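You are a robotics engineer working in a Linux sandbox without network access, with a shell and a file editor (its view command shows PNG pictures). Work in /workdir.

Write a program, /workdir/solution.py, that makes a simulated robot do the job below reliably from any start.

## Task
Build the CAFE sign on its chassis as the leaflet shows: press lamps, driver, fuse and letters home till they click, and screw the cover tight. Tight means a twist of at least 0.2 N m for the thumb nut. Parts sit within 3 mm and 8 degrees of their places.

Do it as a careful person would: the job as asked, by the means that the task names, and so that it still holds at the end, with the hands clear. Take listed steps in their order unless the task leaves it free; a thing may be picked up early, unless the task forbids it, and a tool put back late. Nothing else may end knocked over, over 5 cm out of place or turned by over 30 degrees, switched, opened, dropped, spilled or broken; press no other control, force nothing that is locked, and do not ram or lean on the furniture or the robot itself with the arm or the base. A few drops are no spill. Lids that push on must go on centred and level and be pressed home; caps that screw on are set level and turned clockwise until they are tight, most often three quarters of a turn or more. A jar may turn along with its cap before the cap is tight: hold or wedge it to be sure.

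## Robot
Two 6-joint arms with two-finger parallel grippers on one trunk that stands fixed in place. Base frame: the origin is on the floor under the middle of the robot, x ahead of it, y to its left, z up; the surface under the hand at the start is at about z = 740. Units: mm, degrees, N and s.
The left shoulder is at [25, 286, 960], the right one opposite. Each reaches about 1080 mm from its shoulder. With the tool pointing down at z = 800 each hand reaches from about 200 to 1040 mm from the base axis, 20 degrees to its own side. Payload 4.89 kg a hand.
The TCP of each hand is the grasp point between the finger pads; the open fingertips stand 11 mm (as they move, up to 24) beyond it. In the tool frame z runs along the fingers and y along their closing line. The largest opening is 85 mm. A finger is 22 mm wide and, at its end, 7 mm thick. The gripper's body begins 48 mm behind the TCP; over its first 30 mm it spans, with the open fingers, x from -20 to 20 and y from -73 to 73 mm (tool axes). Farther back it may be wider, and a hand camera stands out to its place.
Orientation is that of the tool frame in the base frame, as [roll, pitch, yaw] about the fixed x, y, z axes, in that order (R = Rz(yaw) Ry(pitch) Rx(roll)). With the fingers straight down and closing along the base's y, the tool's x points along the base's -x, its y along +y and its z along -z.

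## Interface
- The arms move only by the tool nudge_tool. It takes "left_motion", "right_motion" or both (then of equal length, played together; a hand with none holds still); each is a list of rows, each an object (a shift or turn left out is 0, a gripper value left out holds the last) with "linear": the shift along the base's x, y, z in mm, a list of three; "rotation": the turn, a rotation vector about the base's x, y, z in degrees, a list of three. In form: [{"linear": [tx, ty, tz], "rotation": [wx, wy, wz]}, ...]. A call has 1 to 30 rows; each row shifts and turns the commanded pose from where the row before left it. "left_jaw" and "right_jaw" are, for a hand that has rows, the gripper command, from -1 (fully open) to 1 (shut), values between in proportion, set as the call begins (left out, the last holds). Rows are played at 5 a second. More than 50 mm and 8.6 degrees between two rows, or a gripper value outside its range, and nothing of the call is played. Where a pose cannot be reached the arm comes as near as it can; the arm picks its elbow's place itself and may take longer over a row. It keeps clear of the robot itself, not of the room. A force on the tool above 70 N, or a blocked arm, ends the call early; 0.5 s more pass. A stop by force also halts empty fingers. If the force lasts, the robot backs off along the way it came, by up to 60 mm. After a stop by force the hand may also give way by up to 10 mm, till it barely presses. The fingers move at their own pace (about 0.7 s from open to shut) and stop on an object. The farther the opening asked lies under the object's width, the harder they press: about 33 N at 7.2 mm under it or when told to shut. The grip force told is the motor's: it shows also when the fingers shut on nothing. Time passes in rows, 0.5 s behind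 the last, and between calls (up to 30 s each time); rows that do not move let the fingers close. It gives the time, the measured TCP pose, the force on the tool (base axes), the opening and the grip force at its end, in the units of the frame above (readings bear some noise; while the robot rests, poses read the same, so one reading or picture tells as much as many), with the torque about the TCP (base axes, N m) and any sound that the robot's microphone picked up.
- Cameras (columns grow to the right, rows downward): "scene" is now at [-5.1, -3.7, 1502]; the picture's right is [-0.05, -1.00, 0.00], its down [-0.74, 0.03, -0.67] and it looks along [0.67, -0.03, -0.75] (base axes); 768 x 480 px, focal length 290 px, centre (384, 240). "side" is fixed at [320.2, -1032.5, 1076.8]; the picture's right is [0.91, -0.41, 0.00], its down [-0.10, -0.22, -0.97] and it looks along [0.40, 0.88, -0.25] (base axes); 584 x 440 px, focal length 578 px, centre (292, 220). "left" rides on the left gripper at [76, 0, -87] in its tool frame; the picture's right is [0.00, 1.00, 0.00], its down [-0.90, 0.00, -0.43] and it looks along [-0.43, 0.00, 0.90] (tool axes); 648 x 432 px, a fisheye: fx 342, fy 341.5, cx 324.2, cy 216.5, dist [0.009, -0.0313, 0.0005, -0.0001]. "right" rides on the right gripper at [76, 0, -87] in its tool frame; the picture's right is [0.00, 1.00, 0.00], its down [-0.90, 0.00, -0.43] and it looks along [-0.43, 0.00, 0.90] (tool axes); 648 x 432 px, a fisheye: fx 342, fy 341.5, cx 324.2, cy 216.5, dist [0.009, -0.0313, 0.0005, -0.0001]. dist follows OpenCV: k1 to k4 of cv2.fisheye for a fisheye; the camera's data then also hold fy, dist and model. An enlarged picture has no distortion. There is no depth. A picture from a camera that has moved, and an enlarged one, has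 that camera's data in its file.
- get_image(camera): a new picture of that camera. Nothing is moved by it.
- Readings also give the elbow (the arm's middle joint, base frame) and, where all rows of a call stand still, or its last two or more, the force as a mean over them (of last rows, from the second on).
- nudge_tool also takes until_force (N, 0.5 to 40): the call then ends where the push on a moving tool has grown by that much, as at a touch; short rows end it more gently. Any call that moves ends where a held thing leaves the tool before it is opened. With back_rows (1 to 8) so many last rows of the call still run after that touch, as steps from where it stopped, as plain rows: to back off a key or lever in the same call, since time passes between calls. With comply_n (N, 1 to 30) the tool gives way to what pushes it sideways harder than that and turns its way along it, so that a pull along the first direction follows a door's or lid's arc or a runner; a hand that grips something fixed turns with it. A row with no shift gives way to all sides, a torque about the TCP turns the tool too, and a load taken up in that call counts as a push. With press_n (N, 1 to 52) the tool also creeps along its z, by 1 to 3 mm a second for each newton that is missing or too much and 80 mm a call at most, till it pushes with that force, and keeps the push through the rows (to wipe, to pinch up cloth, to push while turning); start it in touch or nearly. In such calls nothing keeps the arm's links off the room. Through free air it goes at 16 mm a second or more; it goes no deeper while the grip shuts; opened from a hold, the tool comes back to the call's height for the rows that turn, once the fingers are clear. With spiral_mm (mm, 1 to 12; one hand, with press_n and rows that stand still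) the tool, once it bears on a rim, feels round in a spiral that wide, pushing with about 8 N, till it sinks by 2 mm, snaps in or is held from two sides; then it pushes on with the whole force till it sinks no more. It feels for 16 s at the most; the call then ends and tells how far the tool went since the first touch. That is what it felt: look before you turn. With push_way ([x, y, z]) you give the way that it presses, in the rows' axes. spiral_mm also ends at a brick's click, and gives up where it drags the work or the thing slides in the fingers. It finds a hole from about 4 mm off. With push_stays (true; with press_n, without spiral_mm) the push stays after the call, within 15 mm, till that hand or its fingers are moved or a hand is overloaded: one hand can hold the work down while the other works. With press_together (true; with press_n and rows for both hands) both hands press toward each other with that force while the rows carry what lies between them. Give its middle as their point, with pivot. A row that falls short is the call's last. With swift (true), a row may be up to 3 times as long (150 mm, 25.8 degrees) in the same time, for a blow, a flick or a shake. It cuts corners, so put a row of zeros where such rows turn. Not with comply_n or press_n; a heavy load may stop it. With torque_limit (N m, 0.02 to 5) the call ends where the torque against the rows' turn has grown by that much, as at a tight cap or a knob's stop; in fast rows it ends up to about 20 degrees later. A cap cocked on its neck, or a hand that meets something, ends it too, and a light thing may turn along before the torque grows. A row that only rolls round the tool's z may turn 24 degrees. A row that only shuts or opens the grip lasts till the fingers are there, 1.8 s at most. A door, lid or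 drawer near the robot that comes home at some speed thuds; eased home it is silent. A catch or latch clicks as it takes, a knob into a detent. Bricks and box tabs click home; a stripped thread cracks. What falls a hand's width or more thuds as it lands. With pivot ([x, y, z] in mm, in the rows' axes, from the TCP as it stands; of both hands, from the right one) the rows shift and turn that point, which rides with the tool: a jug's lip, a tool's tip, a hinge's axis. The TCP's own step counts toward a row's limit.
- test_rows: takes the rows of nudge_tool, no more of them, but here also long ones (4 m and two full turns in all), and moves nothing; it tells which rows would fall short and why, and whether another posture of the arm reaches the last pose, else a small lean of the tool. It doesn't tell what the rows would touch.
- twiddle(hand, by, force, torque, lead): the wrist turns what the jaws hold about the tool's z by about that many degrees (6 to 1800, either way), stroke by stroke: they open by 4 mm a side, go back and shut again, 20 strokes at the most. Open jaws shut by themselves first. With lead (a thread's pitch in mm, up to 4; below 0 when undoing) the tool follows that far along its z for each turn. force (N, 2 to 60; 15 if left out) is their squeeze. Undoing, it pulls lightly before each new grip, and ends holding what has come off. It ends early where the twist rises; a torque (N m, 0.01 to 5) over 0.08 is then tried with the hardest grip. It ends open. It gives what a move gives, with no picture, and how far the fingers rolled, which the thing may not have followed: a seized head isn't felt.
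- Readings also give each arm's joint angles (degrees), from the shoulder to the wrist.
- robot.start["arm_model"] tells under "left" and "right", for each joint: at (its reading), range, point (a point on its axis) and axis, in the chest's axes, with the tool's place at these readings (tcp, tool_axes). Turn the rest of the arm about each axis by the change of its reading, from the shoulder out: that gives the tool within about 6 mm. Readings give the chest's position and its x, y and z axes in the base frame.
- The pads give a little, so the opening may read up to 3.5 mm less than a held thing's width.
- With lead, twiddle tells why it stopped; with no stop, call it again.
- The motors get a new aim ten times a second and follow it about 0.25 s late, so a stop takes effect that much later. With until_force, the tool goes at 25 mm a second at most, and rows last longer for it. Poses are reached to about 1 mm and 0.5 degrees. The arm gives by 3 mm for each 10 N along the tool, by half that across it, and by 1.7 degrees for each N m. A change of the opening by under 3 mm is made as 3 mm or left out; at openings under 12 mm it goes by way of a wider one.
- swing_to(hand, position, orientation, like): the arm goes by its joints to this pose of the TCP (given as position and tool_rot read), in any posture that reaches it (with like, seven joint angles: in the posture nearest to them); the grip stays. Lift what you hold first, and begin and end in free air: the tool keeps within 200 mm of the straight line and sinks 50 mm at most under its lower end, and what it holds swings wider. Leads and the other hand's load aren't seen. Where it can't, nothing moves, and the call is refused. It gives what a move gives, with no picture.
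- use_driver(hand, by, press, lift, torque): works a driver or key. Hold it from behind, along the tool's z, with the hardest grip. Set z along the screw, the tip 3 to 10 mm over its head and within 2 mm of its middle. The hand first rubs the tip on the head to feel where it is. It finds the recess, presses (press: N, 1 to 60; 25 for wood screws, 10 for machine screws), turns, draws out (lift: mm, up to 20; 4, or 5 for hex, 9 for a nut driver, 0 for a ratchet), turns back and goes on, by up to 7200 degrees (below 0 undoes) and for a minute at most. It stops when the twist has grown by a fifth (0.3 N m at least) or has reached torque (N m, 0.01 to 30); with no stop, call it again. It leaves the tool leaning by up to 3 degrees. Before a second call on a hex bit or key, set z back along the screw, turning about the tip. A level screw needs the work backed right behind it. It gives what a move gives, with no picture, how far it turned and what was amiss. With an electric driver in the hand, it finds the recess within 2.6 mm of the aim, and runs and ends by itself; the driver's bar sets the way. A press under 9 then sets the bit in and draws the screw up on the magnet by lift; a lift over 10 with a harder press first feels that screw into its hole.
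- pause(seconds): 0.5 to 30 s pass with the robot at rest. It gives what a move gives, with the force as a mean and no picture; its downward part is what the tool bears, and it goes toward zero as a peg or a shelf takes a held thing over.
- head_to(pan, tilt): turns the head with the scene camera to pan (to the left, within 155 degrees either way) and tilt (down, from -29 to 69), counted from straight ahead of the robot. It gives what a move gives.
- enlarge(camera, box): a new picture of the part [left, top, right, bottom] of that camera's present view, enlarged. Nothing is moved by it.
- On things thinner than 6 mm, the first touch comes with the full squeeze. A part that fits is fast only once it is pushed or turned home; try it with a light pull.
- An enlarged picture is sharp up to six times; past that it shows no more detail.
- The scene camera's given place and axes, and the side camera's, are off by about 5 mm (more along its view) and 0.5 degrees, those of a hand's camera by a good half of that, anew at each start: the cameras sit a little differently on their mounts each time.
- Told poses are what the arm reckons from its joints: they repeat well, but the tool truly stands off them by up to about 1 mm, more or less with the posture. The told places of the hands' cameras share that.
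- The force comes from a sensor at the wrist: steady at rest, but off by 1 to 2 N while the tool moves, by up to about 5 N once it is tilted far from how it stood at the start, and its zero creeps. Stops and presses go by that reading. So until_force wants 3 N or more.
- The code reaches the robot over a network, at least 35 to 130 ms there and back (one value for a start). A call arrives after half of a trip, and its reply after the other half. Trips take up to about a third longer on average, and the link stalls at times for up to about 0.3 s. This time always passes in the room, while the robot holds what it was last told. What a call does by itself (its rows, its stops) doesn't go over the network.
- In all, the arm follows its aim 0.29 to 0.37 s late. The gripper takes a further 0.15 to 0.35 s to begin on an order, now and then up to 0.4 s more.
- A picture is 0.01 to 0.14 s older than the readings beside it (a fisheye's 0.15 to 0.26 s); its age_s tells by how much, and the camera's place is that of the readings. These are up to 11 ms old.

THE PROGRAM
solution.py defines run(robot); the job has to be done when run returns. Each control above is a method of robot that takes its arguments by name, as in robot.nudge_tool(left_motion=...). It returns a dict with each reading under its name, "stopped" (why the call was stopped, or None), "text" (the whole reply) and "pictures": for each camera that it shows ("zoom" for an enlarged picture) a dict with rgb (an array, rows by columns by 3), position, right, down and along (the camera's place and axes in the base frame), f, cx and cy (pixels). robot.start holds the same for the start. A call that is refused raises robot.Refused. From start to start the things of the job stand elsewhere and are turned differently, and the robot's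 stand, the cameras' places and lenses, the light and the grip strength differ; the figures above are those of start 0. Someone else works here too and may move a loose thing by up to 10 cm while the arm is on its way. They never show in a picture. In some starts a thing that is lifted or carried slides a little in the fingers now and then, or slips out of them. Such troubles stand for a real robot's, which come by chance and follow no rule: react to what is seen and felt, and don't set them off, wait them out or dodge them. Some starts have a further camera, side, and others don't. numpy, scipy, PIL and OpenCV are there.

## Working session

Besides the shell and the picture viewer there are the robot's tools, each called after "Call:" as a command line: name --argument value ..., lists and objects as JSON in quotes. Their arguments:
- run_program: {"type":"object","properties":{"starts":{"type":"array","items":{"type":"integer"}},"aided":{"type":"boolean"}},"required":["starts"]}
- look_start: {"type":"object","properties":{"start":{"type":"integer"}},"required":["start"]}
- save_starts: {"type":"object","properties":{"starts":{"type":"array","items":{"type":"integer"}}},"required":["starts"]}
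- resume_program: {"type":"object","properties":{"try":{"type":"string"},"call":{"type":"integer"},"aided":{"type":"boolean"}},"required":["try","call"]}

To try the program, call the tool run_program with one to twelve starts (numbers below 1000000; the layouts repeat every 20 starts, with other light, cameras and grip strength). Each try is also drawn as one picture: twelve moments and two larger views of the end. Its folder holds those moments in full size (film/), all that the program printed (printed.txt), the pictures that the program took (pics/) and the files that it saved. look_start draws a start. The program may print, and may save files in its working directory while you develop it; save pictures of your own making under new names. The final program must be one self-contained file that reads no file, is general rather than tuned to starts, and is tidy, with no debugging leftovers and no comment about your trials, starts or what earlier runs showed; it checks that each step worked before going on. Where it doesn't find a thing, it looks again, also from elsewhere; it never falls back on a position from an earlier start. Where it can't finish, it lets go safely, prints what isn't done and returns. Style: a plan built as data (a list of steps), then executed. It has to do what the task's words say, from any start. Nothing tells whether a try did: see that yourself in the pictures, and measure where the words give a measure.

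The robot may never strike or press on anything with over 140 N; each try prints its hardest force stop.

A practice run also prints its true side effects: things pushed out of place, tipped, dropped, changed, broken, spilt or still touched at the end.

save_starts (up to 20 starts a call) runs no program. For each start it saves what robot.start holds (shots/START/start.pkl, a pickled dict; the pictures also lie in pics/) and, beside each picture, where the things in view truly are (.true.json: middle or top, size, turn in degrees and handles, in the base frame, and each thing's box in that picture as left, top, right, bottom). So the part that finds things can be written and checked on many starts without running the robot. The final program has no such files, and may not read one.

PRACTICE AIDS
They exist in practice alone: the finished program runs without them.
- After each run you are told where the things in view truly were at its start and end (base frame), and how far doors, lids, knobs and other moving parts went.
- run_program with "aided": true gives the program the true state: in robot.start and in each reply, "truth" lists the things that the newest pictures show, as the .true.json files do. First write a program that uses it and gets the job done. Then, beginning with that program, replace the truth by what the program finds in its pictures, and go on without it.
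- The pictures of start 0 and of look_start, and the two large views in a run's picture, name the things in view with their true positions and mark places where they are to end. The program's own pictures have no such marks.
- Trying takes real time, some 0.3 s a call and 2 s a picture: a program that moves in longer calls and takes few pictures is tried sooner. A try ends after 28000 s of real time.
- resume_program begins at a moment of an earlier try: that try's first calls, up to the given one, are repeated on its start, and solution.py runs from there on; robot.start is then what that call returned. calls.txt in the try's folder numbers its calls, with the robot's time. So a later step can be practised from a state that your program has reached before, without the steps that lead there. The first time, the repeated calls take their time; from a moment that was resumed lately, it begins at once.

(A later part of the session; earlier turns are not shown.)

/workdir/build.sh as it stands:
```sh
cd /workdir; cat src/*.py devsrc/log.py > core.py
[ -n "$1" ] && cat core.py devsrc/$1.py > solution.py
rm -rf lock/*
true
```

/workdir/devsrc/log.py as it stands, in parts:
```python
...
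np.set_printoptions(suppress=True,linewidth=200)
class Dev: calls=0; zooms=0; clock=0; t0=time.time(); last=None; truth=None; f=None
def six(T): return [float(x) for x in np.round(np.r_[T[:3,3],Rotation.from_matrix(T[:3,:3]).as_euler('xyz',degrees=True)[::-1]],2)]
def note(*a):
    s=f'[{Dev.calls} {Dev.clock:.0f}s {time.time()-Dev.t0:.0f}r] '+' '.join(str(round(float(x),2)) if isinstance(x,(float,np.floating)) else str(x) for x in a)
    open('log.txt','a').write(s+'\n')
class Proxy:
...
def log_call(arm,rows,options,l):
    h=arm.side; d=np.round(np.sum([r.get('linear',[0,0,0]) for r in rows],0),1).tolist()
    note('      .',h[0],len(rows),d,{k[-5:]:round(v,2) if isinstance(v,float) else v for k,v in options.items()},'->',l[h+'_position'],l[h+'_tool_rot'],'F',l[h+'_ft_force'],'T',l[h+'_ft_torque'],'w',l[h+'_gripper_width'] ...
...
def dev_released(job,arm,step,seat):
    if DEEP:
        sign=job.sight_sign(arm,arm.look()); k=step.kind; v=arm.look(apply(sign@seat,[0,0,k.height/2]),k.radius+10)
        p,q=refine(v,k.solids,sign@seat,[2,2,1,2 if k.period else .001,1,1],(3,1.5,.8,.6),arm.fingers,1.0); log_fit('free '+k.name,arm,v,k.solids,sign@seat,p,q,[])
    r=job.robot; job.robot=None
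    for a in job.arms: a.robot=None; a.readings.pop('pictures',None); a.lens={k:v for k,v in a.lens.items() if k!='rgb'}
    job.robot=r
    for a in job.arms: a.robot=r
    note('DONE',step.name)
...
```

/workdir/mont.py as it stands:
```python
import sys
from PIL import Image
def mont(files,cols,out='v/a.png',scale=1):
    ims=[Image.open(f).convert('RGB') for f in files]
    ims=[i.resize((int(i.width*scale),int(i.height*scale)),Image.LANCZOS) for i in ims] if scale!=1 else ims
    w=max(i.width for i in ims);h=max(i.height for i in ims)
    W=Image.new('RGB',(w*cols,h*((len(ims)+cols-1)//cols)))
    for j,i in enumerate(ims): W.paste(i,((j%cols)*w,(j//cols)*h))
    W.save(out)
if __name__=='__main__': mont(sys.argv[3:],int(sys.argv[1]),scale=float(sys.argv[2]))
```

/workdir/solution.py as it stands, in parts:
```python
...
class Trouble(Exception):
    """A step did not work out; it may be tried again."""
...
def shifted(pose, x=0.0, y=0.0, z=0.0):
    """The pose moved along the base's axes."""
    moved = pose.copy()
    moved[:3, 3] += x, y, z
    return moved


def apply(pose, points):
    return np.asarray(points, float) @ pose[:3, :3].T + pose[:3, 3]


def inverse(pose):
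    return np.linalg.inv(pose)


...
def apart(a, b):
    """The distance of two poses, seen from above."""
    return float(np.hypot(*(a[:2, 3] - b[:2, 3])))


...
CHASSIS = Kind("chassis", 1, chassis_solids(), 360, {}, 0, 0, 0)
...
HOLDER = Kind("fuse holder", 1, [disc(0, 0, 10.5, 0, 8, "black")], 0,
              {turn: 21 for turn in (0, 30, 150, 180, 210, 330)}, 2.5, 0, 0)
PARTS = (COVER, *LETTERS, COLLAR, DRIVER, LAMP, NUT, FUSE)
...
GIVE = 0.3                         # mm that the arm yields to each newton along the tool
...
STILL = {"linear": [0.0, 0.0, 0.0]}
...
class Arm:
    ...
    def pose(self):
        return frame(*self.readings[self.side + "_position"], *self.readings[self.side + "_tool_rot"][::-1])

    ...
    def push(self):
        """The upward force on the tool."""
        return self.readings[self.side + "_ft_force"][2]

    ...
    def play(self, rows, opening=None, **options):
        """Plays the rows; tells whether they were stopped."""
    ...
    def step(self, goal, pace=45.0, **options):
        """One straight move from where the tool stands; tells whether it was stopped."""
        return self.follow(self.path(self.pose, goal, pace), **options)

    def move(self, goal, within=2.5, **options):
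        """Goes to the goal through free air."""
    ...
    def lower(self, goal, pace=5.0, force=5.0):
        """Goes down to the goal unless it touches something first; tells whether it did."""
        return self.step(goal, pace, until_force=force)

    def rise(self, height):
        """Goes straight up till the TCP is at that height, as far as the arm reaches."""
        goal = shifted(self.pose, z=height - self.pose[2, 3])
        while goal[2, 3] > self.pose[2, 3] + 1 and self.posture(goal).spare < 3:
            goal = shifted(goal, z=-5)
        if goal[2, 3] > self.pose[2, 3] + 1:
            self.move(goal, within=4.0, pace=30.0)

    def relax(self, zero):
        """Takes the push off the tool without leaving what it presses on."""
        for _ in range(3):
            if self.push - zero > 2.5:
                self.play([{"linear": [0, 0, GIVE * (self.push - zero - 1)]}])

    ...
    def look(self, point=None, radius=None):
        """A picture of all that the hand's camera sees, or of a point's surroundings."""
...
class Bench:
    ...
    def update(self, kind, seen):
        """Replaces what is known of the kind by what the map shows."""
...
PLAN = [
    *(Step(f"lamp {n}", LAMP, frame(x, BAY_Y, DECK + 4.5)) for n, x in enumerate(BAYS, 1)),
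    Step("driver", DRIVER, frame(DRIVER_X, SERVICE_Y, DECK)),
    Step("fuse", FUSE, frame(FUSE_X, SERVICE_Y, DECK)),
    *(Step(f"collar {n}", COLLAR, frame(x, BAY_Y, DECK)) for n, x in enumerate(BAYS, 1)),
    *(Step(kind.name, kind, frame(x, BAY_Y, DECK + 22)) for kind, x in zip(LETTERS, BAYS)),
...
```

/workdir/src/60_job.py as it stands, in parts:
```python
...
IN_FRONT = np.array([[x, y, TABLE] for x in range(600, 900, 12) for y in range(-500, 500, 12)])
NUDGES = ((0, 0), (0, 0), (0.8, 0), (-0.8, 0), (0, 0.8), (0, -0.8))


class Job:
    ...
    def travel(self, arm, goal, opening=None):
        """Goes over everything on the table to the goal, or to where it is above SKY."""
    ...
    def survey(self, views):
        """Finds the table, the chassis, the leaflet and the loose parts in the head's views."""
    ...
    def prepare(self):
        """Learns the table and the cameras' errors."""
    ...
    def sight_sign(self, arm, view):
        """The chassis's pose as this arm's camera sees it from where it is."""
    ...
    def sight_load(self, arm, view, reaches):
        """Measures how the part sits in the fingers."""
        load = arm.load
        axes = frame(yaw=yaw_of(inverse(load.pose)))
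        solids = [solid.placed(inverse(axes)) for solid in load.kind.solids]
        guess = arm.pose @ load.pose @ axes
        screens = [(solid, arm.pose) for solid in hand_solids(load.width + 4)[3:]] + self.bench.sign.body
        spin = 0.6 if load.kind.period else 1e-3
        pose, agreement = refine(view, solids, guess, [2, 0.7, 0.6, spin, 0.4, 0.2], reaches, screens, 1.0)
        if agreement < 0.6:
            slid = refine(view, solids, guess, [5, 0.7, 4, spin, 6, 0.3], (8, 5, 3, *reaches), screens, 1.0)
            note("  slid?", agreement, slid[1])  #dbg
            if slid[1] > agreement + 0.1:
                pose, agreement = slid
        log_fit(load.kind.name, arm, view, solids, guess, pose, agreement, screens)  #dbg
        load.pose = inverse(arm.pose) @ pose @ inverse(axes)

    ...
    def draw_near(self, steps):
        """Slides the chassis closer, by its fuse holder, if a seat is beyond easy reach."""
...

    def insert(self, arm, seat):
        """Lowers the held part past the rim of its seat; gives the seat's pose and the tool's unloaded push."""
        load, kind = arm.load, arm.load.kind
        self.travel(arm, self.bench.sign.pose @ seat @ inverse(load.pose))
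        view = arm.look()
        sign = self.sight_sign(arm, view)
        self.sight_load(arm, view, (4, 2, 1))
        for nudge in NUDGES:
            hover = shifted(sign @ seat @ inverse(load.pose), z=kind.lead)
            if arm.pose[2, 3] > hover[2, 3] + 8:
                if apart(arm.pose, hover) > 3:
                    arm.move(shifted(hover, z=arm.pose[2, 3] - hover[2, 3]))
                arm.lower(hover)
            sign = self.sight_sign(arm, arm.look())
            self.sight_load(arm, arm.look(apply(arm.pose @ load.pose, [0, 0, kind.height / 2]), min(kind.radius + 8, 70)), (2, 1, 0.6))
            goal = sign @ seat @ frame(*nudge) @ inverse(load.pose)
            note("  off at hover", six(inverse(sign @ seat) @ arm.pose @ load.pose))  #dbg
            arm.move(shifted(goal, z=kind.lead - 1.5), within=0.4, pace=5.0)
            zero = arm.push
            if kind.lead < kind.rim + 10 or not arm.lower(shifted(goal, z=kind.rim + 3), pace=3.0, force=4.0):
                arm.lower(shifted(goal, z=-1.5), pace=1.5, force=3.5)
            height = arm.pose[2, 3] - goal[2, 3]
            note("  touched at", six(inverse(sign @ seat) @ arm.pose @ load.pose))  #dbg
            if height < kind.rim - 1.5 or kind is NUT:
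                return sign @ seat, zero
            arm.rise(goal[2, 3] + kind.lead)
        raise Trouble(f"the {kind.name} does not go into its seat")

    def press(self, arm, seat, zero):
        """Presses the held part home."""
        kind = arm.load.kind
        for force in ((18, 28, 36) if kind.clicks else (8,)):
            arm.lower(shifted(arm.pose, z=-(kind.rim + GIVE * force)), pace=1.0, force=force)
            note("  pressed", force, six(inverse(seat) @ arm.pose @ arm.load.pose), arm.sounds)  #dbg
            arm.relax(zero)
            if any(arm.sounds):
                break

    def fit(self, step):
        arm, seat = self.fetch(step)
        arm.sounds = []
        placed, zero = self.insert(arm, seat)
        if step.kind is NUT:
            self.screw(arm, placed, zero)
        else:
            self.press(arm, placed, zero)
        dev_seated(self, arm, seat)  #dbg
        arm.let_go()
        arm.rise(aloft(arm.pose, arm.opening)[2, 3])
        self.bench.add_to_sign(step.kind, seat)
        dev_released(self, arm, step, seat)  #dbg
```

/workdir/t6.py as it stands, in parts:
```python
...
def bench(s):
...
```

```bash
cd /workdir && grep -h "spiral" runs/00[5-8]_*/solution.py | sort | uniq | cut -c1-220; grep -h "spiral" runs/00[5-8]_*/printed.txt | cut -c1-420 | head -14; grep -n "fuse\|^\[6[7-9]\|^\[7[0-2]" runs/010_start4/log.txt | grep "\. l" | cut -c1-250
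```

```text
        d.rows(h,[{'linear':[0,0,0]}]*2,press_n=25,spiral_mm=4); d.show(h,'spiral'); print(d.last['text'][-700:])
    d.rows(h,Z*2,press_n=press,spiral_mm=sp); d.show(h,'spiral')
spiral t 24.7 [770.6, -228.5, 795.8] [180.0, -1.0, -91.8] F [0.2, 0.4, 4.1] T [0.04, 0.23, -0.02] w 24.1 33.5 stop stopped in row 2 (right hand): it sank and bears again, or is held from two sides; the commanded pose is now the measured one {'the right tool went since the first touch': [-0.9, 0.6, -4.9], 'heard': 'snap'}
spiral t 56.9 [771.4, -158.3, 797.7] [180.0, 0.2, -91.7] F [0.9, -0.8, 9.1] T [-0.35, 0.05, 0.01] w 0.0 23.6 stop None {'the right tool went since the first touch': [-2.2, 1.2, 0.0]}
spiral t 83.7 [775.6, -87.2, 794.0] [-179.9, -0.3, -91.7] F [0.9, 0.8, 4.1] T [-0.13, 0.17, 0.06] w 24.1 33.2 stop stopped in row 2 (right hand): it sank and bears again, or is held from two sides; the commanded pose is now the measured one {'the right tool went since the first touch': [2.7, -1.6, -7.2], 'heard': 'snap'}
spiral t 36.0 [694.9, -121.8, 797.8] [-180.0, -0.4, 88.2] F [-3.9, -3.4, 8.1] T [0.05, -0.09, -0.27] w 44.2 34.6 stop None {'the left tool went since the first touch': [-8.4, 0.0, -0.5]}
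spiral t 64.9 [704.2, -169.4, 816.1] [-179.8, 0.3, 178.5] F [0.1, 0.0, -0.3] T [-0.02, -0.02, -0.01] w 24.0 34.2 stop stopped in row 2 (right hand): it sank and bears again, or is held from two sides; the commanded pose is now the measured one {'the right tool went since the first touch': [3.2, 2.3, -10.2]}
spiral t 22.4 [778.4, -15.4, 794.3] [179.8, 0.0, 88.3] F [-0.2, -0.7, 4.9] T [-0.01, 0.09, -0.01] w 24.0 29.6 stop stopped in row 2 (right hand): it sank and bears again, or is held from two sides; the commanded pose is now the measured one {'the right tool went since the first touch': [1.8, -1.6, -7.1], 'heard': 'snap'}
spiral t 54.0 [774.3, -14.8, 796.6] [-179.9, -0.1, 88.7] F [0.2, -0.6, 1.9] T [0.11, 0.02, 0.0] w 54.0 30.0 stop stopped in row 2 (left hand): it sank and bears again, or is held from two sides; the commanded pose is now the measured one {'the left tool went since the first touch': [-4.7, 1.4, -3.6]}
spiral t 95.1 [770.9, -15.7, 810.7] [180.0, 0.2, 89.4] F [1.1, 0.0, 1.6] T [0.03, 0.12, 0.0] w 54.0 29.5 stop stopped in row 2 (right hand): it sank and bears again, or is held from two sides; the commanded pose is now the measured one {'the right tool went since the first touch': [-6.0, -0.3, 0.1]}
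spiral t 22.1 [701.4, -105.3, 789.1] [179.5, 0.1, 88.5] F [0.0, -0.1, 1.9] T [0.06, 0.16, 0.02] w 25.8 26.3 stop stopped in row 2 (left hand): it sank and bears again, or is held from two sides; the commanded pose is now the measured one {'the left tool went since the first touch': [-2.2, 0.1, -1.2], 'heard': 'snap'}
spiral t 51.8 [699.0, -150.2, 797.1] [178.4, -0.6, 88.2] F [-0.4, -0.1, 3.0] T [-0.05, 0.03, 0.0] w 14.1 27.0 stop stopped in row 2 (right hand): it sank and bears again, or is held from two sides; the commanded pose is now the measured one {'the right tool went since the first touch': [-1.5, -0.4, -7.3], 'heard': 'snap'}
73:[67 88s 119r]       . l 1 [1.0, 0.2, -1.1] {} -> [740.6, 55.1, 811.4] [-179.2, -0.4, 99.9] F [-0.4, -0.2, 0.4] T [0.02, -0.07, -0.01] w 14.0  
74:[68 90s 121r]       . l 10 [0.0, 0.2, -14.2] {'force': 3.5} -> [740.5, 54.9, 804.7] [-179.3, -0.4, 99.4] F [-0.4, -0.4, 1.1] T [0.02, -0.05, -0.02] w 14.0 stopped in row 8 (left hand): the force on the tool changed by as much 
76:[69 93s 124r]       . l 14 [0.0, 0.0, -13.4] {'force': 18} -> [740.7, 54.9, 797.2] [-179.3, -0.3, 99.4] F [-2.7, 1.2, 12.0] T [0.04, 0.11, 0.01] w 14.0  {'heard': 'snap'}
78:[70 94s 125r]       . l 1 [0.0, 0.0, 3.2] {} -> [740.7, 54.9, 797.2] [-179.3, -0.3, 99.4] F [-1.4, 0.1, 5.8] T [0.06, -0.04, 0.01] w 14.0  
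79:[71 95s 126r]       . l 1 [0.0, 0.0, 1.3] {} -> [740.7, 54.9, 797.2] [-179.3, -0.3, 99.4] F [-0.7, 0.0, 4.0] T [0.04, -0.01, 0.0] w 14.0  
80:[72 96s 127r]       . l 1 [0.0, 0.0, 0.8] {} -> [740.7, 54.9, 797.2] [-179.3, -0.4, 99.4] F [-0.2, -0.2, 2.7] T [0.05, -0.02, 0.01] w 14.0  
```

```bash
cd /workdir && python3 - <<'E'
import re
s=open('src/60_job.py').read()
a=s.index('    def insert(self, arm, seat):'); b=s.index('    def fit(self, step):')
new='''    def insert(self, arm, seat):
        """Lowers the held part past the rim of its seat; gives the seat's pose and the tool's unloaded push."""
        load, kind = arm.load, arm.load.kind
        self.travel(arm, self.bench.sign.pose @ seat @ inverse(load.pose))
        view = arm.look()
        sign = self.sight_sign(arm, view)
        self.sight_load(arm, view, (4, 2, 1))
        for _ in range(4):
            hover = shifted(sign @ seat @ inverse(load.pose), z=kind.lead + 3)
            if arm.pose[2, 3] > hover[2, 3] + 8:
                if apart(arm.pose, hover) > 3:
                    arm.move(shifted(hover, z=arm.pose[2, 3] - hover[2, 3]))
                arm.lower(hover)
            sign = self.sight_sign(arm, arm.look())
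            self.sight_load(arm, arm.look(apply(arm.pose @ load.pose, [0, 0, kind.height / 2]), min(kind.radius + 8, 70)), (2, 1, 0.6))
            goal = sign @ seat @ inverse(load.pose)
            note("  off at hover", six(inverse(sign @ seat) @ arm.pose @ load.pose))  #dbg
            arm.move(shifted(goal, z=kind.lead), within=0.8, pace=5.0)
            zero = arm.push
            if kind.lead < kind.rim + 10 or not arm.lower(shifted(goal, z=kind.rim + 3), pace=3.0, force=4.0):
                arm.lower(shifted(goal, z=-1.5), pace=1.5, force=3.5)
            note("  touched at", six(inverse(sign @ seat) @ arm.pose @ load.pose))  #dbg
            if Dev.variant % 2 == 0 and arm.pose[2, 3] - goal[2, 3] > kind.rim - 2:
                arm.lower(shifted(arm.pose, z=-8), pace=1.0, force=12)
                note("  leaned", six(inverse(sign @ seat) @ arm.pose @ load.pose))  #dbg
            if arm.pose[2, 3] - goal[2, 3] > kind.rim - 2:
                arm.play([STILL] * 2, press_n=10, spiral_mm=3)
                note("  felt", six(inverse(sign @ seat) @ arm.pose @ load.pose))  #dbg
            if arm.pose[2, 3] - goal[2, 3] < kind.rim - 2:
                return sign @ seat, zero
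            arm.rise(goal[2, 3] + kind.lead + 3)
        raise Trouble(f"the {kind.name} does not go into its seat")

    def press(self, arm, seat, zero):
        """Presses the held part home."""
        kind = arm.load.kind
        for force in ((18, 28, 36) if kind.clicks else (8,)):
            if any(arm.sounds):
                break
            arm.lower(shifted(arm.pose, z=-(kind.rim + GIVE * force)), pace=1.0, force=force)
            note("  pressed", force, six(inverse(seat) @ arm.pose @ arm.load.pose), arm.sounds)  #dbg
            arm.relax(zero)

'''
s=s[:a]+new+s[b:]
s=s.replace("NUDGES = ((0, 0), (0, 0), (0.8, 0), (-0.8, 0), (0, 0.8), (0, -0.8))\n","")
s=s.replace("[2, 0.7, 0.6, spin, 0.4, 0.2]","[2, 2, 0.6, spin, 0.4, 0.2]").replace("[5, 0.7, 4, spin, 6, 0.3]","[5, 2, 4, spin, 6, 0.3]")
open('src/60_job.py','w').write(s)
s=open('devsrc/log.py').read()
s=s.replace("class Dev: calls=0;","class Dev: variant=0; calls=0;")
a=s.index("    r=job.robot; job.robot=None")
s=s[:a]+'''    note('DONE',step.name); dev_save(job,step.name)
class _P(pickle.Pickler):
    def persistent_id(s,o):
        if isinstance(o,Kind) and o in (*PARTS,CHASSIS,HOLDER): return 'k'+o.name
        if isinstance(o,Proxy): return 'robot'
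        if isinstance(o,View): return 'none'
        if isinstance(o,dict) and 'scene' in o or isinstance(o,dict) and 'zoom' in o: return 'none'
        if isinstance(o,np.ndarray) and o.ndim==3 and o.dtype!=np.float64: return 'none'
def dev_save(job,name):
    if not Dev.save: return
    job.bench.room.survey.known={}
    with open(f'state_{Dev.calls}.pkl.gz','wb') as f:
        import gzip
        with gzip.GzipFile(fileobj=f,compresslevel=1) as g: _P(g).dump(job)
def dev_load(path,robot):
    import gzip
    class U(pickle.Unpickler):
        def persistent_load(s,p): return robot if p=='robot' else None if p=='none' else next(k for k in (*PARTS,CHASSIS,HOLDER) if k.name==p[1:])
        def find_class(s,m,n): return globals()[n] if n in globals() and not m.startswith(('numpy','scipy')) else super().find_class(m,n)
    return U(gzip.open(path)).load()
Dev.save=True
def dev_slot():
    k=0
    while True:
        try: os.mkdir(f'/workdir/lock/{k}'); return k
        except FileExistsError: k+=1
'''
open('devsrc/log.py','w').write(s)
E
cat > devsrc/run1.py <<'E'
DEEP=True
Dev.save=False
def screw(self,arm,seat,zero):
    arm.lower(shifted(arm.pose,z=-12),pace=1.0,force=8.0); note('nut pushed',six(inverse(seat)@arm.pose@arm.load.pose))
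    arm.play([{'rotation':[0,0,-15]}]*4,press_n=6); note('nut turned',six(inverse(seat)@arm.pose@arm.load.pose))
    arm.load=None
    for i in range(3):
        r=self.robot.twiddle(hand=arm.side,by=1800,lead=0.8,torque=0.3); arm.readings.update(r); log_call(arm,[STILL],{},r); arm.look(arm.pose[:3,3]-[0,0,15],30)
        note(repr(r['stopped']),repr(r['text'][:300]))
        if r['stopped']: break
Job.screw=screw
def run(robot):
    k=dev_slot(); Dev.variant=k
    job=Job(Proxy(robot))
    steps=[[0,1,2,3,6,10],[0,1,2,3,7,11],[8,9,12,13,14,15],[6,7,10,11,14,16]][k%4]
    try:
        job.prepare(); job.draw_near(PLAN)
        for i in steps: job.fit(PLAN[i])
    except Exception: note(traceback.format_exc()); print(traceback.format_exc()[-500:])
    print(steps,Dev.clock,time.time()-Dev.t0)
E
sh build.sh run1; python3 -c "import ast;ast.parse(open('solution.py').read())"
```

```text
(no output)
```

Call:
run_program --starts '[13,6,0,4]' --aided false

```text
start 13: the program ran to its end; ended at 110 s after 61 calls; force stops 0; side effects: none; picture: runs/011_start13/film.png
truly, at the start (base frame, mm): sign chassis middle [706.0, 79.0, 772.0], turned -72.0 degrees; driver cover middle [587.0, 506.0, 754.0], turned 92.0 degrees; letter collar middle [898.0, 521.0, 754.0], turned 53.0 degrees; letter collar middle [945.0, 371.0, 754.0], turned -95.0 degrees; letter collar middle [743.0, 482.0, 754.0], turned 123.0 degrees; letter collar middle [825.0, 334.0, 754.0], turned -157.0 degrees; lamp module middle [688.0, 285.0, 748.0], turned -163.0 degrees; letter face middle [868.0, -233.0, 750.0], turned 46.0 degrees; lamp module middle [660.0, 358.0, 748.0], turned -147.0 degrees; letter face middle [751.0, -209.0, 750.0], turned 127.0 degrees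; lamp module middle [546.0, -158.0, 748.0], turned -106.0 degrees; letter face middle [640.0, -168.0, 750.0], turned -57.0 degrees; lamp module middle [606.0, 300.0, 748.0], turned -86.0 degrees; letter face middle [712.0, -317.0, 750.0], turned -25.0 degrees; lamp driver middle [590.0, -349.0, 749.0], turned 159.0 degrees; fuse cartridge middle [829.0, -361.0, 751.0], turned 177.0 degrees
truly, at the end (base frame, mm): sign chassis middle [705.0, 81.0, 772.0], turned -72.0 degrees; driver cover middle [587.0, 506.0, 754.0], turned 92.0 degrees; letter collar middle [898.0, 521.0, 754.0], turned 53.0 degrees; letter collar middle [945.0, 371.0, 754.0], turned -95.0 degrees; letter collar middle [743.0, 482.0, 754.0], turned 123.0 degrees; letter collar middle [825.0, 334.0, 754.0], turned -157.0 degrees; lamp module middle [701.0, 194.0, 775.0], turned 108.0 degrees; letter face middle [868.0, -233.0, 750.0], turned 46.0 degrees; lamp module middle [709.0, 412.0, 748.0], turned -134.0 degrees; letter face middle [751.0, -209.0, 750.0], turned 127.0 degrees; lamp module middle [546.0, -158.0, 748.0], turned -106.0 degrees; letter face middle [640.0, -168.0, 750.0], turned -57.0 degrees; lamp module middle [606.0, 300.0, 748.0], turned -86.0 degrees; letter face middle [712.0, -317.0, 750.0], turned -25.0 degrees; lamp driver middle [590.0, -349.0, 749.0], turned 159.0 degrees; fuse cartridge middle [829.0, -361.0, 751.0], turned 177.0 degrees
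ost recent call last):
  File "solution.py", line 1403, in run
    for i in steps: job.fit(PLAN[i])
                    ~~~~~~~^^^^^^^^^
  File "solution.py", line 1294, in fit
    arm, seat = self.fetch(step)
                ~~~~~~~~~~^^^^^^
  File "solution.py", line 1222, in fetch
    self.take(grip, thing.pose)
    ~~~~~~~~~^^^^^^^^^^^^^^^^^^
  File "solution.py", line 1196, in take
    raise Trouble(f"the fingers missed the {grip.kind.name}")
<run_path>.Trouble: the fingers missed the lamp

[0, 1, 2, 3, 6, 10] 110.0 128.584623336792

start 6: the program ran to its end; ended at 427 s after 188 calls; force stops 0; side effects: none; picture: runs/011_start6/film.png
truly, at the start (base frame, mm): sign chassis middle [880.0, 15.0, 772.0], turned -82.0 degrees; driver cover middle [622.0, 363.0, 754.0], turned 87.0 degrees; letter collar middle [934.0, 514.0, 754.0], turned -78.0 degrees; letter collar middle [763.0, 431.0, 754.0], turned 71.0 degrees; letter collar middle [654.0, 95.0, 754.0], turned 89.0 degrees; letter collar middle [659.0, 190.0, 754.0], turned -108.0 degrees; lamp module middle [712.0, 300.0, 748.0], turned 30.0 degrees; letter face middle [892.0, -328.0, 750.0], turned -38.0 degrees; lamp module middle [748.0, -38.0, 748.0], turned 77.0 degrees; letter face middle [712.0, -161.0, 750.0], turned 85.0 degrees; lamp module middle [738.0, 118.0, 748.0], turned -169.0 degrees; letter face middle [741.0, -323.0, 750.0], turned 90.0 degrees; lamp module middle [687.0, -25.0, 748.0], turned -46.0 degrees; letter face middle [987.0, -241.0, 750.0], turned 85.0 degrees; lamp driver middle [702.0, -240.0, 749.0], turned 129.0 degrees; fuse cartridge middle [972.0, -376.0, 751.0], turned 41.0 degrees
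truly, at the end (base frame, mm): sign chassis middle [840.0, -6.0, 772.0], turned -83.0 degrees; driver cover middle [799.0, -12.0, 776.0], turned -84.0 degrees; letter collar middle [934.0, 514.0, 754.0], turned -78.0 degrees; letter collar middle [763.0, 431.0, 754.0], turned 71.0 degrees; letter collar middle [875.0, -39.0, 776.0], turned -174.0 degrees; letter collar middle [883.0, -110.0, 776.0], turned -84.0 degrees; lamp module middle [712.0, 300.0, 748.0], turned 30.0 degrees; letter face middle [892.0, -328.0, 750.0], turned -38.0 degrees; lamp module middle [748.0, -38.0, 748.0], turned 77.0 degrees; letter face middle [712.0, -161.0, 750.0], turned 85.0 degrees; lamp module middle [738.0, 118.0, 748.0], turned -169.0 degrees; letter face middle [875.0, -39.0, 794.0], turned -84.0 degrees; lamp module middle [687.0, -25.0, 748.0], turned -46.0 degrees; letter face middle [883.0, -110.0, 794.0], turned -83.0 degrees; lamp driver middle [702.0, -240.0, 749.0], turned 129.0 degrees; fuse cartridge middle [972.0, -376.0, 751.0], turned 41.0 degrees
[8, 9, 12, 13, 14, 15] 426.6 437.24790477752686

start 0: the program ran to its end; ended at 415 s after 169 calls; force stops 0; side effects: none; picture: runs/011_start0/film.png
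truly, at the start (base frame, mm): sign chassis middle [744.0, -122.0, 772.0], turned -92.0 degrees; driver cover middle [788.0, 132.0, 754.0], turned -64.0 degrees; letter collar middle [657.0, 307.0, 754.0], turned -15.0 degrees; letter collar middle [754.0, 369.0, 754.0], turned -148.0 degrees; letter collar middle [619.0, 208.0, 754.0], turned -118.0 degrees; letter collar middle [843.0, 258.0, 754.0], turned 18.0 degrees; lamp module middle [589.0, 18.0, 748.0], turned 128.0 degrees; letter face middle [814.0, -357.0, 750.0], turned -50.0 degrees; lamp module middle [618.0, -274.0, 748.0], turned 163.0 degrees; letter face middle [754.0, -588.0, 750.0], turned 8.0 degrees; lamp module middle [541.0, 194.0, 748.0], turned 112.0 degrees; letter face middle [724.0, -424.0, 750.0], turned -84.0 degrees; lamp module middle [671.0, -338.0, 748.0], turned 38.0 degrees; letter face middle [557.0, -134.0, 750.0], turned -34.0 degrees; lamp driver middle [664.0, 109.0, 749.0], turned -31.0 degrees; fuse cartridge middle [662.0, -433.0, 751.0], turned 66.0 degrees
truly, at the end (base frame, mm): sign chassis middle [738.0, -123.0, 772.0], turned -93.0 degrees; driver cover middle [697.0, -120.0, 776.0], turned -93.0 degrees; letter collar middle [776.0, -17.0, 776.0], turned -93.0 degrees; letter collar middle [754.0, 369.0, 754.0], turned -148.0 degrees; letter collar middle [619.0, 208.0, 754.0], turned -118.0 degrees; letter collar middle [771.0, -89.0, 776.0], turned -93.0 degrees; lamp module middle [589.0, 18.0, 748.0], turned 128.0 degrees; letter face middle [776.0, -17.0, 794.0], turned -93.0 degrees; lamp module middle [618.0, -274.0, 748.0], turned 163.0 degrees; letter face middle [771.0, -88.0, 794.0], turned -93.0 degrees; lamp module middle [541.0, 194.0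, 748.0], turned 112.0 degrees; letter face middle [724.0, -424.0, 750.0], turned -84.0 degrees; lamp module middle [671.0, -338.0, 748.0], turned 38.0 degrees; letter face middle [557.0, -134.0, 750.0], turned -34.0 degrees; lamp driver middle [664.0, 109.0, 749.0], turned -31.0 degrees; fuse cartridge middle [662.0, -433.0, 751.0], turned 66.0 degrees
[6, 7, 10, 11, 14, 16] 414.7 439.2834475040436

start 4: the program ran to its end; ended at 168 s after 101 calls; force stops 0; side effects: none; picture: runs/011_start4/film.png
truly, at the start (base frame, mm): sign chassis middle [777.0, 89.0, 772.0], turned -81.0 degrees; driver cover middle [605.0, 487.0, 754.0], turned 83.0 degrees; letter collar middle [691.0, 446.0, 754.0], turned 13.0 degrees; letter collar middle [631.0, 227.0, 754.0], turned 75.0 degrees; letter collar middle [895.0, 463.0, 754.0], turned -73.0 degrees; letter collar middle [808.0, 378.0, 754.0], turned 14.0 degrees; lamp module middle [677.0, 560.0, 748.0], turned 112.0 degrees; letter face middle [847.0, -211.0, 750.0], turned -23.0 degrees; lamp module middle [574.0, 85.0, 748.0], turned 96.0 degrees; letter face middle [728.0, -177.0, 750.0], turned -26.0 degrees; lamp module middle [538.0, 394.0, 748.0], turned -112.0 degrees; letter face middle [824.0, -336.0, 750.0], turned 174.0 degrees; lamp module middle [618.0, 28.0, 748.0], turned -86.0 degrees; letter face middle [607.0, -267.0, 750.0], turned -46.0 degrees; lamp driver middle [660.0, 298.0, 749.0], turned -24.0 degrees; fuse cartridge middle [637.0, -18.0, 751.0], turned 140.0 degrees
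truly, at the end (base frame, mm): sign chassis middle [774.0, 91.0, 772.0], turned -80.0 degrees; driver cover middle [605.0, 487.0, 754.0], turned 83.0 degrees; letter collar middle [691.0, 446.0, 754.0], turned 13.0 degrees; letter collar middle [631.0, 227.0, 754.0], turned 75.0 degrees; letter collar middle [895.0, 463.0, 754.0], turned -73.0 degrees; letter collar middle [808.0, 378.0, 754.0], turned 14.0 degrees; lamp module middle [811.0, 61.0, 775.0], turned -80.0 degrees; letter face middle [847.0, -211.0, 750.0], turned -23.0 degrees; lamp module middle [574.0, 85.0, 748.0], turned 96.0 degrees; letter face middle [728.0, -177.0, 750.0], turned -26.0 degrees; lamp module middle [787.0, 203.0, 775.0], turned 99.0 degrees; letter face middle [824.0, -336.0, 750.0], turned 174.0 degrees; lamp module middle [799.0, 132.0, 775.0], turned -80.0 degrees; letter face middle [607.0, -267.0, 750.0], turned -46.0 degrees; lamp driver middle [660.0, 298.0, 749.0], turned -24.0 degrees; fuse cartridge middle [637.0, -18.0, 751.0], turned 140.0 degrees
cent call last):
  File "solution.py", line 1403, in run
    for i in steps: job.fit(PLAN[i])
                    ~~~~~~~^^^^^^^^^
  File "solution.py", line 1294, in fit
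    arm, seat = self.fetch(step)
                ~~~~~~~~~~^^^^^^
  File "solution.py", line 1215, in fetch
    route = self.bench.route(step.kind, step.seat)
  File "solution.py", line 966, in route
    raise Trouble(f"no {kind.name} is in sight" if fits else "no hand reaches the seat")
<run_path>.Trouble: no lamp is in sight

[0, 1, 2, 3, 7, 11] 168.1 210.89730143547058
```

```bash
cd /workdir && cat > lg.sh <<'E'
# lg.sh run : the log without moves and fits
grep -v "      \.\|    fit \|spotted\|slid?\|off at hover" runs/$1/log.txt | sed 's/ [0-9]*r\]/]/' | cut -c1-${2:-150}
E
for s in 6 0; do sh lg.sh 011_start$s | sed -n '5,200p' | grep -v "DONE"; echo; done
```

```text
[26 38s] pull (-40, -24) right 150 0
[36 62s] collar 3 route right 0 0 [656.06, 89.07, 740.0, 0.85, 0.0, 0.0] True [36.0, 30.0, 22.0, 180.0, 0.0, 0.0] 2.7
[50 82s]   touched at [0.26, -0.21, 0.94, 0.07, -0.16, -0.05]
[51 84s]   pressed 8 [0.43, -0.53, 0.84, -0.03, -0.16, -0.05] []
[53 84s]   SEATED collar [0.42, -0.99, 0.73, 0.04, -0.07, 0.0]
[57 87s] collar 4 route right 0 0 [658.65, 192.1, 740.0, 72.37, 0.0, 0.0] True [108.0, 30.0, 22.0, 180.0, 0.0, 0.0] 0.6
[72 107s]   touched at [-0.27, -0.19, 0.95, -0.11, 0.09, -0.25]
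[73 109s]   pressed 8 [-0.23, -0.47, 0.77, -0.01, -0.41, -0.24] []
[75 109s]   SEATED collar [-0.51, -0.75, 0.69, -0.02, -0.25, -0.27]
[79 111s] letter F route right 180 0 [751.92, -323.3, 740.0, 90.16, 0.0, 0.0] True [36.0, 30.0, 44.0, 0.0, 0.0, 0.0] 5.1
[94 138s]   touched at [0.18, 0.43, 2.58, -0.09, 0.36, 0.09]
[95 141s]   pressed 18 [-0.01, 0.55, 2.48, -0.09, 0.36, 0.09] []
[96 145s]   pressed 28 [0.06, 0.04, 1.37, -0.09, 0.26, 0.49] ['snap']
[101 148s]   SEATED letter F [-0.25, 0.29, 1.12, 0.02, 0.02, 0.53]
[105 151s] letter E route right 270 -20 [992.07, -234.57, 740.0, 88.25, 0.0, 0.0] False [754.0, -352.0, 740.0, 135.0, 0.0, 0.0] 10.7
[117 171s] letter E route right 180 0 [754.22, -352.62, 740.0, 135.03, 0.0, 0.0] True [108.0, 30.0, 44.0, 0.0, 0.0, 0.0] 3.5
[131 192s]   touched at [0.15, 0.21, 2.78, -0.01, 0.17, 0.08]
[132 195s]   pressed 18 [0.27, 0.4, 2.79, -0.01, 0.17, 0.08] []
[133 199s]   pressed 28 [0.44, -0.11, 1.17, -0.01, 0.07, 0.48] ['snap']
[138 202s]   SEATED letter E [0.55, 0.22, 0.95, 0.07, 0.25, 0.31]
[142 205s] cover route left 0 0 [617.01, 354.13, 740.0, 88.08, 0.0, 0.0] True [0.0, -42.0, 22.0, 0.0, 0.0, 0.0] 3.1
[157 233s]   touched at [0.48, 0.33, 0.21, -0.14, 0.05, -0.09]
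[158 235s]   pressed 8 [0.5, 0.43, 0.21, -0.14, 0.05, -0.09] []
[160 235s]   SEATED cover [0.47, 0.54, 0.56, -0.16, -0.12, -0.15]
[164 238s] nut 1 route left 330 0 [646.76, -99.33, 740.0, -0.99, 0.0, 0.0] True [-52.0, -42.0, 50.0, 90.0, 0.0, 0.0] 1.5
[176 252s]   touched at [-0.37, 0.49, 10.26, 0.27, -0.14, 0.17]
[177 256s] nut pushed [-0.81, 0.55, 1.85, 0.27, -0.14, 0.17]
[178 257s] nut turned [0.0, 0.22, 1.76, -59.83, 0.17, 0.55]
[180 323s] None 'clock: 323.1\nleft_position: [793.6, 40.1, 823.5]\nleft_tool_rot: [179.5, -0.6, 6.7]\nleft_ft_force: [0.0, -0.1, -0.1]\nleft_mean for
[182 387s] None 'clock: 387.1\nleft_position: [793.7, 40.0, 821.7]\nleft_tool_rot: [-179.8, -0.6, 6.4]\nleft_ft_force: [0.4, 0.0, -0.4]\nleft_mean for
[184 424s] 'the twist at the wrist rose to the torque asked for' 'clock: 424.2\nleft_position: [793.2, 40.0, 822.1]\nleft_tool_rot: [179.7, 0.5, 153.2

[26 39s] collar 1 route left 270 0 [655.39, 308.84, 740.0, 75.4, 0.0, 0.0] True [-108.0, 30.0, 22.0, 90.0, 0.0, 0.0] 0.4
[42 67s]   touched at [1.01, 0.11, 1.44, -0.07, 0.03, -0.04]
[43 70s]   pressed 8 [0.71, 0.05, -0.06, -0.07, 0.03, -0.14] []
[45 70s]   SEATED collar [0.73, 0.12, -0.06, -0.04, 0.11, -0.05]
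[49 72s] collar 2 route left 0 0 [841.63, 259.95, 740.0, 18.32, 0.0, 0.0] True [-36.0, 30.0, 22.0, 0.0, 0.0, 0.0] 1.2
[63 94s]   touched at [0.0, 0.31, 0.72, 0.14, 0.28, 0.23]
[64 97s]   pressed 8 [0.07, 0.37, 0.52, 0.13, -0.02, 0.33] []
[66 97s]   SEATED collar [0.06, 0.44, 0.6, 0.03, 0.07, 0.27]
[70 100s] letter C route right 90 0 [812.53, -355.49, 740.0, -49.87, 0.0, 0.0] True [-108.0, 30.0, 44.0, 0.0, 0.0, 0.0] 3.1
[84 123s]   touched at [-0.27, 0.09, 1.5, 0.31, 0.48, 0.03]
[85 126s]   pressed 18 [-0.64, 0.88, 1.1, 0.21, 0.38, 0.03] []
[86 130s]   pressed 28 [-0.21, 0.55, -0.21, 0.31, 0.18, 0.33] ['snap']
[91 133s]   SEATED letter C [-0.33, 0.54, -0.0, 0.36, 0.24, 0.24]
[95 135s] letter A route right 0 0 [752.51, -585.46, 740.0, 8.4, 0.0, 0.0] True [-36.0, 30.0, 44.0, 0.0, 0.0, 0.0] 3.7
[108 157s]   touched at [0.14, -0.15, 2.1, 0.41, 0.43, 0.06]
[109 160s]   pressed 18 [0.13, 0.3, 2.01, 0.4, 0.24, 0.16] []
[110 164s]   pressed 28 [0.08, 0.12, 0.5, 0.4, 0.14, 0.36] ['snap']
[113 165s]   SEATED letter A [0.1, 0.13, 0.33, 0.34, -0.03, 0.22]
[117 168s] cover route left 180 0 [787.22, 133.03, 740.0, 116.17, 0.0, 0.0] True [0.0, -42.0, 22.0, -180.0, 0.0, 0.0] 2.8
[132 192s]   touched at [-0.2, -0.11, 12.8, -0.05, -0.34, 0.03]
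[133 211s]   felt [2.8, 3.87, -0.76, -1.85, -0.67, -0.17]
[134 212s]   pressed 8 [2.39, 3.74, -0.86, -0.85, -0.46, -0.27] []
[136 212s]   SEATED cover [-0.19, 0.34, -0.32, 0.8, 0.43, 0.37]
[140 215s] nut 2 route right 0 0 [625.6, -172.1, 740.0, 10.53, 0.0, 0.0] True [52.0, -42.0, 50.0, 90.0, 0.0, 0.0] 1.5
[156 237s]   touched at [-0.9, -0.55, 12.34, -0.06, 0.27, -0.12]
[157 244s]   felt [-0.63, -2.28, 3.54, -4.17, -0.42, 0.38]
[158 246s] nut pushed [-0.63, -2.28, 3.54, -4.27, -0.42, 0.38]
[159 248s] nut turned [1.07, -1.42, 3.34, -64.07, -0.25, 0.28]
[161 313s] None 'clock: 312.6\nleft_position: [379.9, 378.3, 1149.9]\nleft_tool_rot: [-179.9, -0.2, 179.7]\nleft_ft_force: [0.3, 0.1, 0.6]\nleft_mean 
[163 376s] None 'clock: 375.6\nleft_position: [379.9, 378.3, 1149.9]\nleft_tool_rot: [-179.9, -0.2, 179.7]\nleft_ft_force: [0.9, 0.5, 0.7]\nleft_mean 
[165 412s] 'the twist at the wrist rose to the torque asked for' 'clock: 412.3\nleft_position: [379.9, 378.3, 1149.9]\nleft_tool_rot: [-179.9, -0.2, 1
```

```bash
cd /workdir && for s in 13 4; do sh lg.sh 011_start$s | sed -n '5,200p' | grep "^\[" | grep -v DONE; echo; done; grep -A12 "lamp 2 route" runs/011_start13/log.txt | cut -c1-200; grep survey runs/011_start4/log.txt | tail -1 | grep -o "('lamp[^)]*)"; grep "spotted" runs/011_start4/log.txt | cut -c1-150
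```

```text
[26 39s] lamp 1 route left 0 0 [688.35, 284.74, 740.0, 16.84, 0.0, 0.0] True [-108.0, 30.0, 26.5, 0.0, 0.0, 0.0] 3.0
[39 60s]   touched at [-0.59, -0.75, 8.86, -0.22, 0.14, -0.13]
[40 62s]   leaned [-0.77, -0.47, 7.96, -0.22, 0.04, -0.13]
[41 74s]   felt [-1.68, -0.07, 5.03, -0.52, -0.76, 0.06]
[46 78s]   touched at [0.39, 0.12, 7.25, -0.1, 0.33, -0.0]
[47 80s]   leaned [0.39, 0.12, 7.25, -0.1, 0.33, -0.0]
[48 93s]   felt [-2.63, -0.05, 3.83, -0.1, -0.27, -0.2]
[49 96s]   pressed 18 [-2.52, 0.52, -0.17, -0.1, -0.17, -0.0] ['snap']
[51 96s]   SEATED lamp [-1.16, 1.35, 0.75, -0.16, -0.18, -0.03]
[55 99s] lamp 2 route left 0 0 [660.79, 359.48, 740.0, 32.49, 0.0, 0.0] True [-36.0, 30.0, 26.5, 0.0, 0.0, 0.0] 3.0
[61 110s] Traceback (most recent call last):

[26 40s] lamp 1 route left 0 0 [536.47, 397.09, 740.0, 66.08, 0.0, 0.0] True [-108.0, 30.0, 26.5, 0.0, 0.0, 0.0] 3.2
[42 65s]   touched at [-0.89, 1.03, 8.02, -0.1, -0.01, 0.2]
[43 74s]   felt [-1.67, -0.08, 4.1, -0.7, -0.71, 0.4]
[44 78s]   pressed 18 [-1.89, 0.44, 0.21, -0.7, -0.51, 0.4] ['snap']
[46 78s]   SEATED lamp [-0.95, 1.32, 0.52, -0.77, -1.08, 0.41]
[50 81s] lamp 2 route left 180 0 [613.92, 29.88, 740.0, 93.45, 0.0, 0.0] True [-36.0, 30.0, 26.5, -180.0, 0.0, 0.0] 3.3
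[64 98s]   touched at [0.51, 0.05, 8.77, -0.06, 0.11, -0.16]
[65 107s]   felt [1.42, -0.13, 5.27, 0.33, 0.71, -0.26]
[71 112s]   touched at [0.22, -0.57, 7.05, -0.31, 0.04, 0.17]
[72 122s]   felt [0.53, 0.13, 4.45, -0.01, 0.54, -0.04]
[73 126s]   pressed 18 [0.27, 0.07, 0.95, -0.11, 0.44, -0.04] ['snap']
[75 126s]   SEATED lamp [-0.01, -0.85, 1.34, -0.14, 0.42, -0.06]
[79 129s] lamp 3 route left 0 0 [677.79, 560.43, 740.0, 110.43, 0.0, 0.0] True [36.0, 30.0, 26.5, 0.0, 0.0, 0.0] 4.3
[93 153s]   touched at [-0.24, 0.2, 8.33, -0.29, -0.15, 0.28]
[94 162s]   felt [-0.61, -0.11, 4.41, -0.59, -0.55, -0.02]
[95 165s]   pressed 18 [-0.52, -0.3, 0.71, -0.69, -0.44, -0.02] ['snap']
[97 165s]   SEATED lamp [-0.2, 0.75, 1.85, -0.37, -1.68, -0.0]
[101 168s] Traceback (most recent call last):

[55 99s 120r] lamp 2 route left 0 0 [660.79, 359.48, 740.0, 32.49, 0.0, 0.0] True [-36.0, 30.0, 26.5, 0.0, 0.0, 0.0] 3.0
[56 104s 122r]       . l 14 [-40.9, 168.0, -0.6] {'t_jaw': 0.11} -> [661.0, 360.2, 838.4] [-179.6, 0.2, -147.6] F [-0.6, -0.8, 0.0] T [0.11, -0.1, 0.01] w 37.7  
[57 104s 125r]   spotted lamp [660.35, 358.3, 740.0, 33.12, 0.0, 0.0] 0.76 expected [660.79, 359.48, 740.0, 32.49, 0.0, 0.0]
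[58 105s 126r]       . l 1 [-0.7, -1.9, -38.7] {} -> [660.4, 358.0, 800.2] [179.6, 0.1, -146.6] F [-0.5, 0.4, 0.6] T [-0.08, -0.08, 0.01] w 37.7  
[59 107s 127r]       . l 7 [-0.1, 0.3, -33.0] {'force': 5.0} -> [660.6, 357.8, 767.3] [-179.9, -0.2, -147.1] F [-0.4, 0.1, 0.3] T [0.0, -0.07, 0.01] w 37.7  
[60 108s 128r]       . l 1 [0.0, 0.0, 0.0] {'t_jaw': 1.0} -> [660.6, 357.7, 767.3] [-179.9, -0.2, -147.1] F [-0.6, 0.2, 0.4] T [-0.02, -0.1, 0.01] w 0.0  
[61 110s 129r]       . l 1 [0.0, 0.0, 0.0] {'t_jaw': 0.11} -> [660.6, 357.7, 767.3] [-179.9, -0.2, -147.1] F [-0.3, 0.3, 0.5] T [-0.04, -0.06, 0.01] w 37.9  
[61 110s 129r] Traceback (most recent call last):
  File "solution.py", line 1403, in run
    for i in steps: job.fit(PLAN[i])
                    ~~~~~~~^^^^^^^^^
  File "solution.py", line 1294, in fit
    arm, seat = self.fetch(step)
('lamp', 614, 30, 93, 0.79)
('lamp', 570, 87, 96, 0.77)
('lamp', 536, 397, 66, 0.73)
('lamp', 678, 560, 110, 0.71)
[28 46s 52r]   spotted lamp [538.11, 394.63, 740.0, 68.3, 0.0, 0.0] 0.77 expected [536.47, 397.09, 740.0, 66.08, 0.0, 0.0]
[52 83s 98r]   spotted lamp [617.83, 28.29, 740.0, 94.4, 0.0, 0.0] 0.75 expected [613.92, 29.88, 740.0, 93.45, 0.0, 0.0]
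[81 134s 166r]   spotted lamp [676.93, 560.27, 740.0, 111.66, 0.0, 0.0] 0.78 expected [677.79, 560.43, 740.0, 110.43, 0.0, 0.0]
```

```bash
cd /workdir && grep -A12 "nut turned" runs/011_start6/log.txt | grep "\. l" | cut -c1-260;  grep -A12 "nut turned" runs/011_start0/log.txt | grep "\. r" | cut -c1-260; grep "free nut" runs/011_start[06]/log.txt; (ls runs/011_start6/pics/*zoom.png | tail -5 | sed -n '1,3p;5p';  ls runs/011_start0/pics/*zoom.png | tail -5| sed -n '1,3p;5p') | xargs python3 mont.py 4 0.45
```

```text
[179 323s 345r]       . l 1 [0.0, 0.0, 0.0] {} -> [793.6, 40.1, 823.5] [179.5, -0.6, 6.7] F [0.0, -0.1, -0.1] T [0.04, 0.0, 0.0] w 38.8  {'fingers rolled': 990.0, 'strokes': 7}
[181 387s 399r]       . l 1 [0.0, 0.0, 0.0] {} -> [793.7, 40.0, 821.7] [-179.8, -0.6, 6.4] F [0.4, 0.0, -0.4] T [0.03, 0.06, 0.01] w 38.8  {'fingers rolled': 900.0, 'strokes': 6}
[183 424s 430r]       . l 1 [0.0, 0.0, 0.0] {} -> [793.2, 40.0, 822.1] [179.7, 0.5, 153.2] F [0.2, 0.4, -0.5] T [-0.05, 0.03, 0.0] w 39.3 the twist at the wrist rose to the torque asked for {'fingers rolled': 238.0, 'strokes': 4}
[185 426s 433r]       . l 1 [0.0, 0.0, 0.0] {'t_jaw': -0.11} -> [793.2, 40.0, 822.1] [179.7, 0.5, 153.2] F [0.2, 0.3, -0.4] T [-0.02, 0.02, 0.01] w 47.3  
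[186 427s 434r]       . l 1 [0.0, 0.0, 15.3] {} -> [793.3, 40.0, 837.4] [179.7, 0.5, 153.2] F [0.0, 0.0, -0.6] T [0.02, 0.0, 0.0] w 47.3  
[160 313s 347r]       . r 1 [0.0, 0.0, 0.0] {} -> [694.4, -172.8, 822.0] [179.6, 0.0, 42.4] F [0.7, 0.7, 0.4] T [-0.11, 0.11, -0.01] w 37.3  {'fingers rolled': 970.0, 'strokes': 6}
[162 376s 402r]       . r 1 [0.0, 0.0, 0.0] {} -> [694.8, -172.3, 820.3] [-179.8, 0.7, 42.5] F [-0.1, 1.5, 0.5] T [-0.21, -0.02, 0.0] w 36.0  {'fingers rolled': 900.0, 'strokes': 6}
[164 412s 432r]       . r 1 [0.0, 0.0, 0.0] {} -> [694.0, -172.0, 819.9] [-179.7, -0.6, -179.6] F [-0.1, 0.4, 0.2] T [-0.06, -0.02, -0.02] w 36.3 the twist at the wrist rose to the torque asked for {'fingers rolled': 267.0, 'strokes': 4}
[166 414s 435r]       . r 1 [0.0, 0.0, 0.0] {'t_jaw': -0.04} -> [694.0, -172.0, 819.9] [-179.7, -0.6, -179.6] F [0.0, 0.5, 0.1] T [-0.07, 0.0, -0.01] w 44.6  
[167 415s 435r]       . r 1 [0.0, 0.0, 17.9] {} -> [693.4, -172.3, 837.5] [-179.7, -0.6, -179.6] F [-0.1, 0.7, 0.5] T [-0.09, -0.01, -0.02] w 44.6  
runs/011_start0/log.txt:[169 415s 439r]     fit free nut # 57 [-2.11, -0.82, -0.62, 0.33, -0.07, 0.09] q 0.83 
runs/011_start6/log.txt:[188 427s 437r]     fit free nut # 60 [0.78, -0.27, 0.12, -0.08, 0.02, -0.04] q 0.2 
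```

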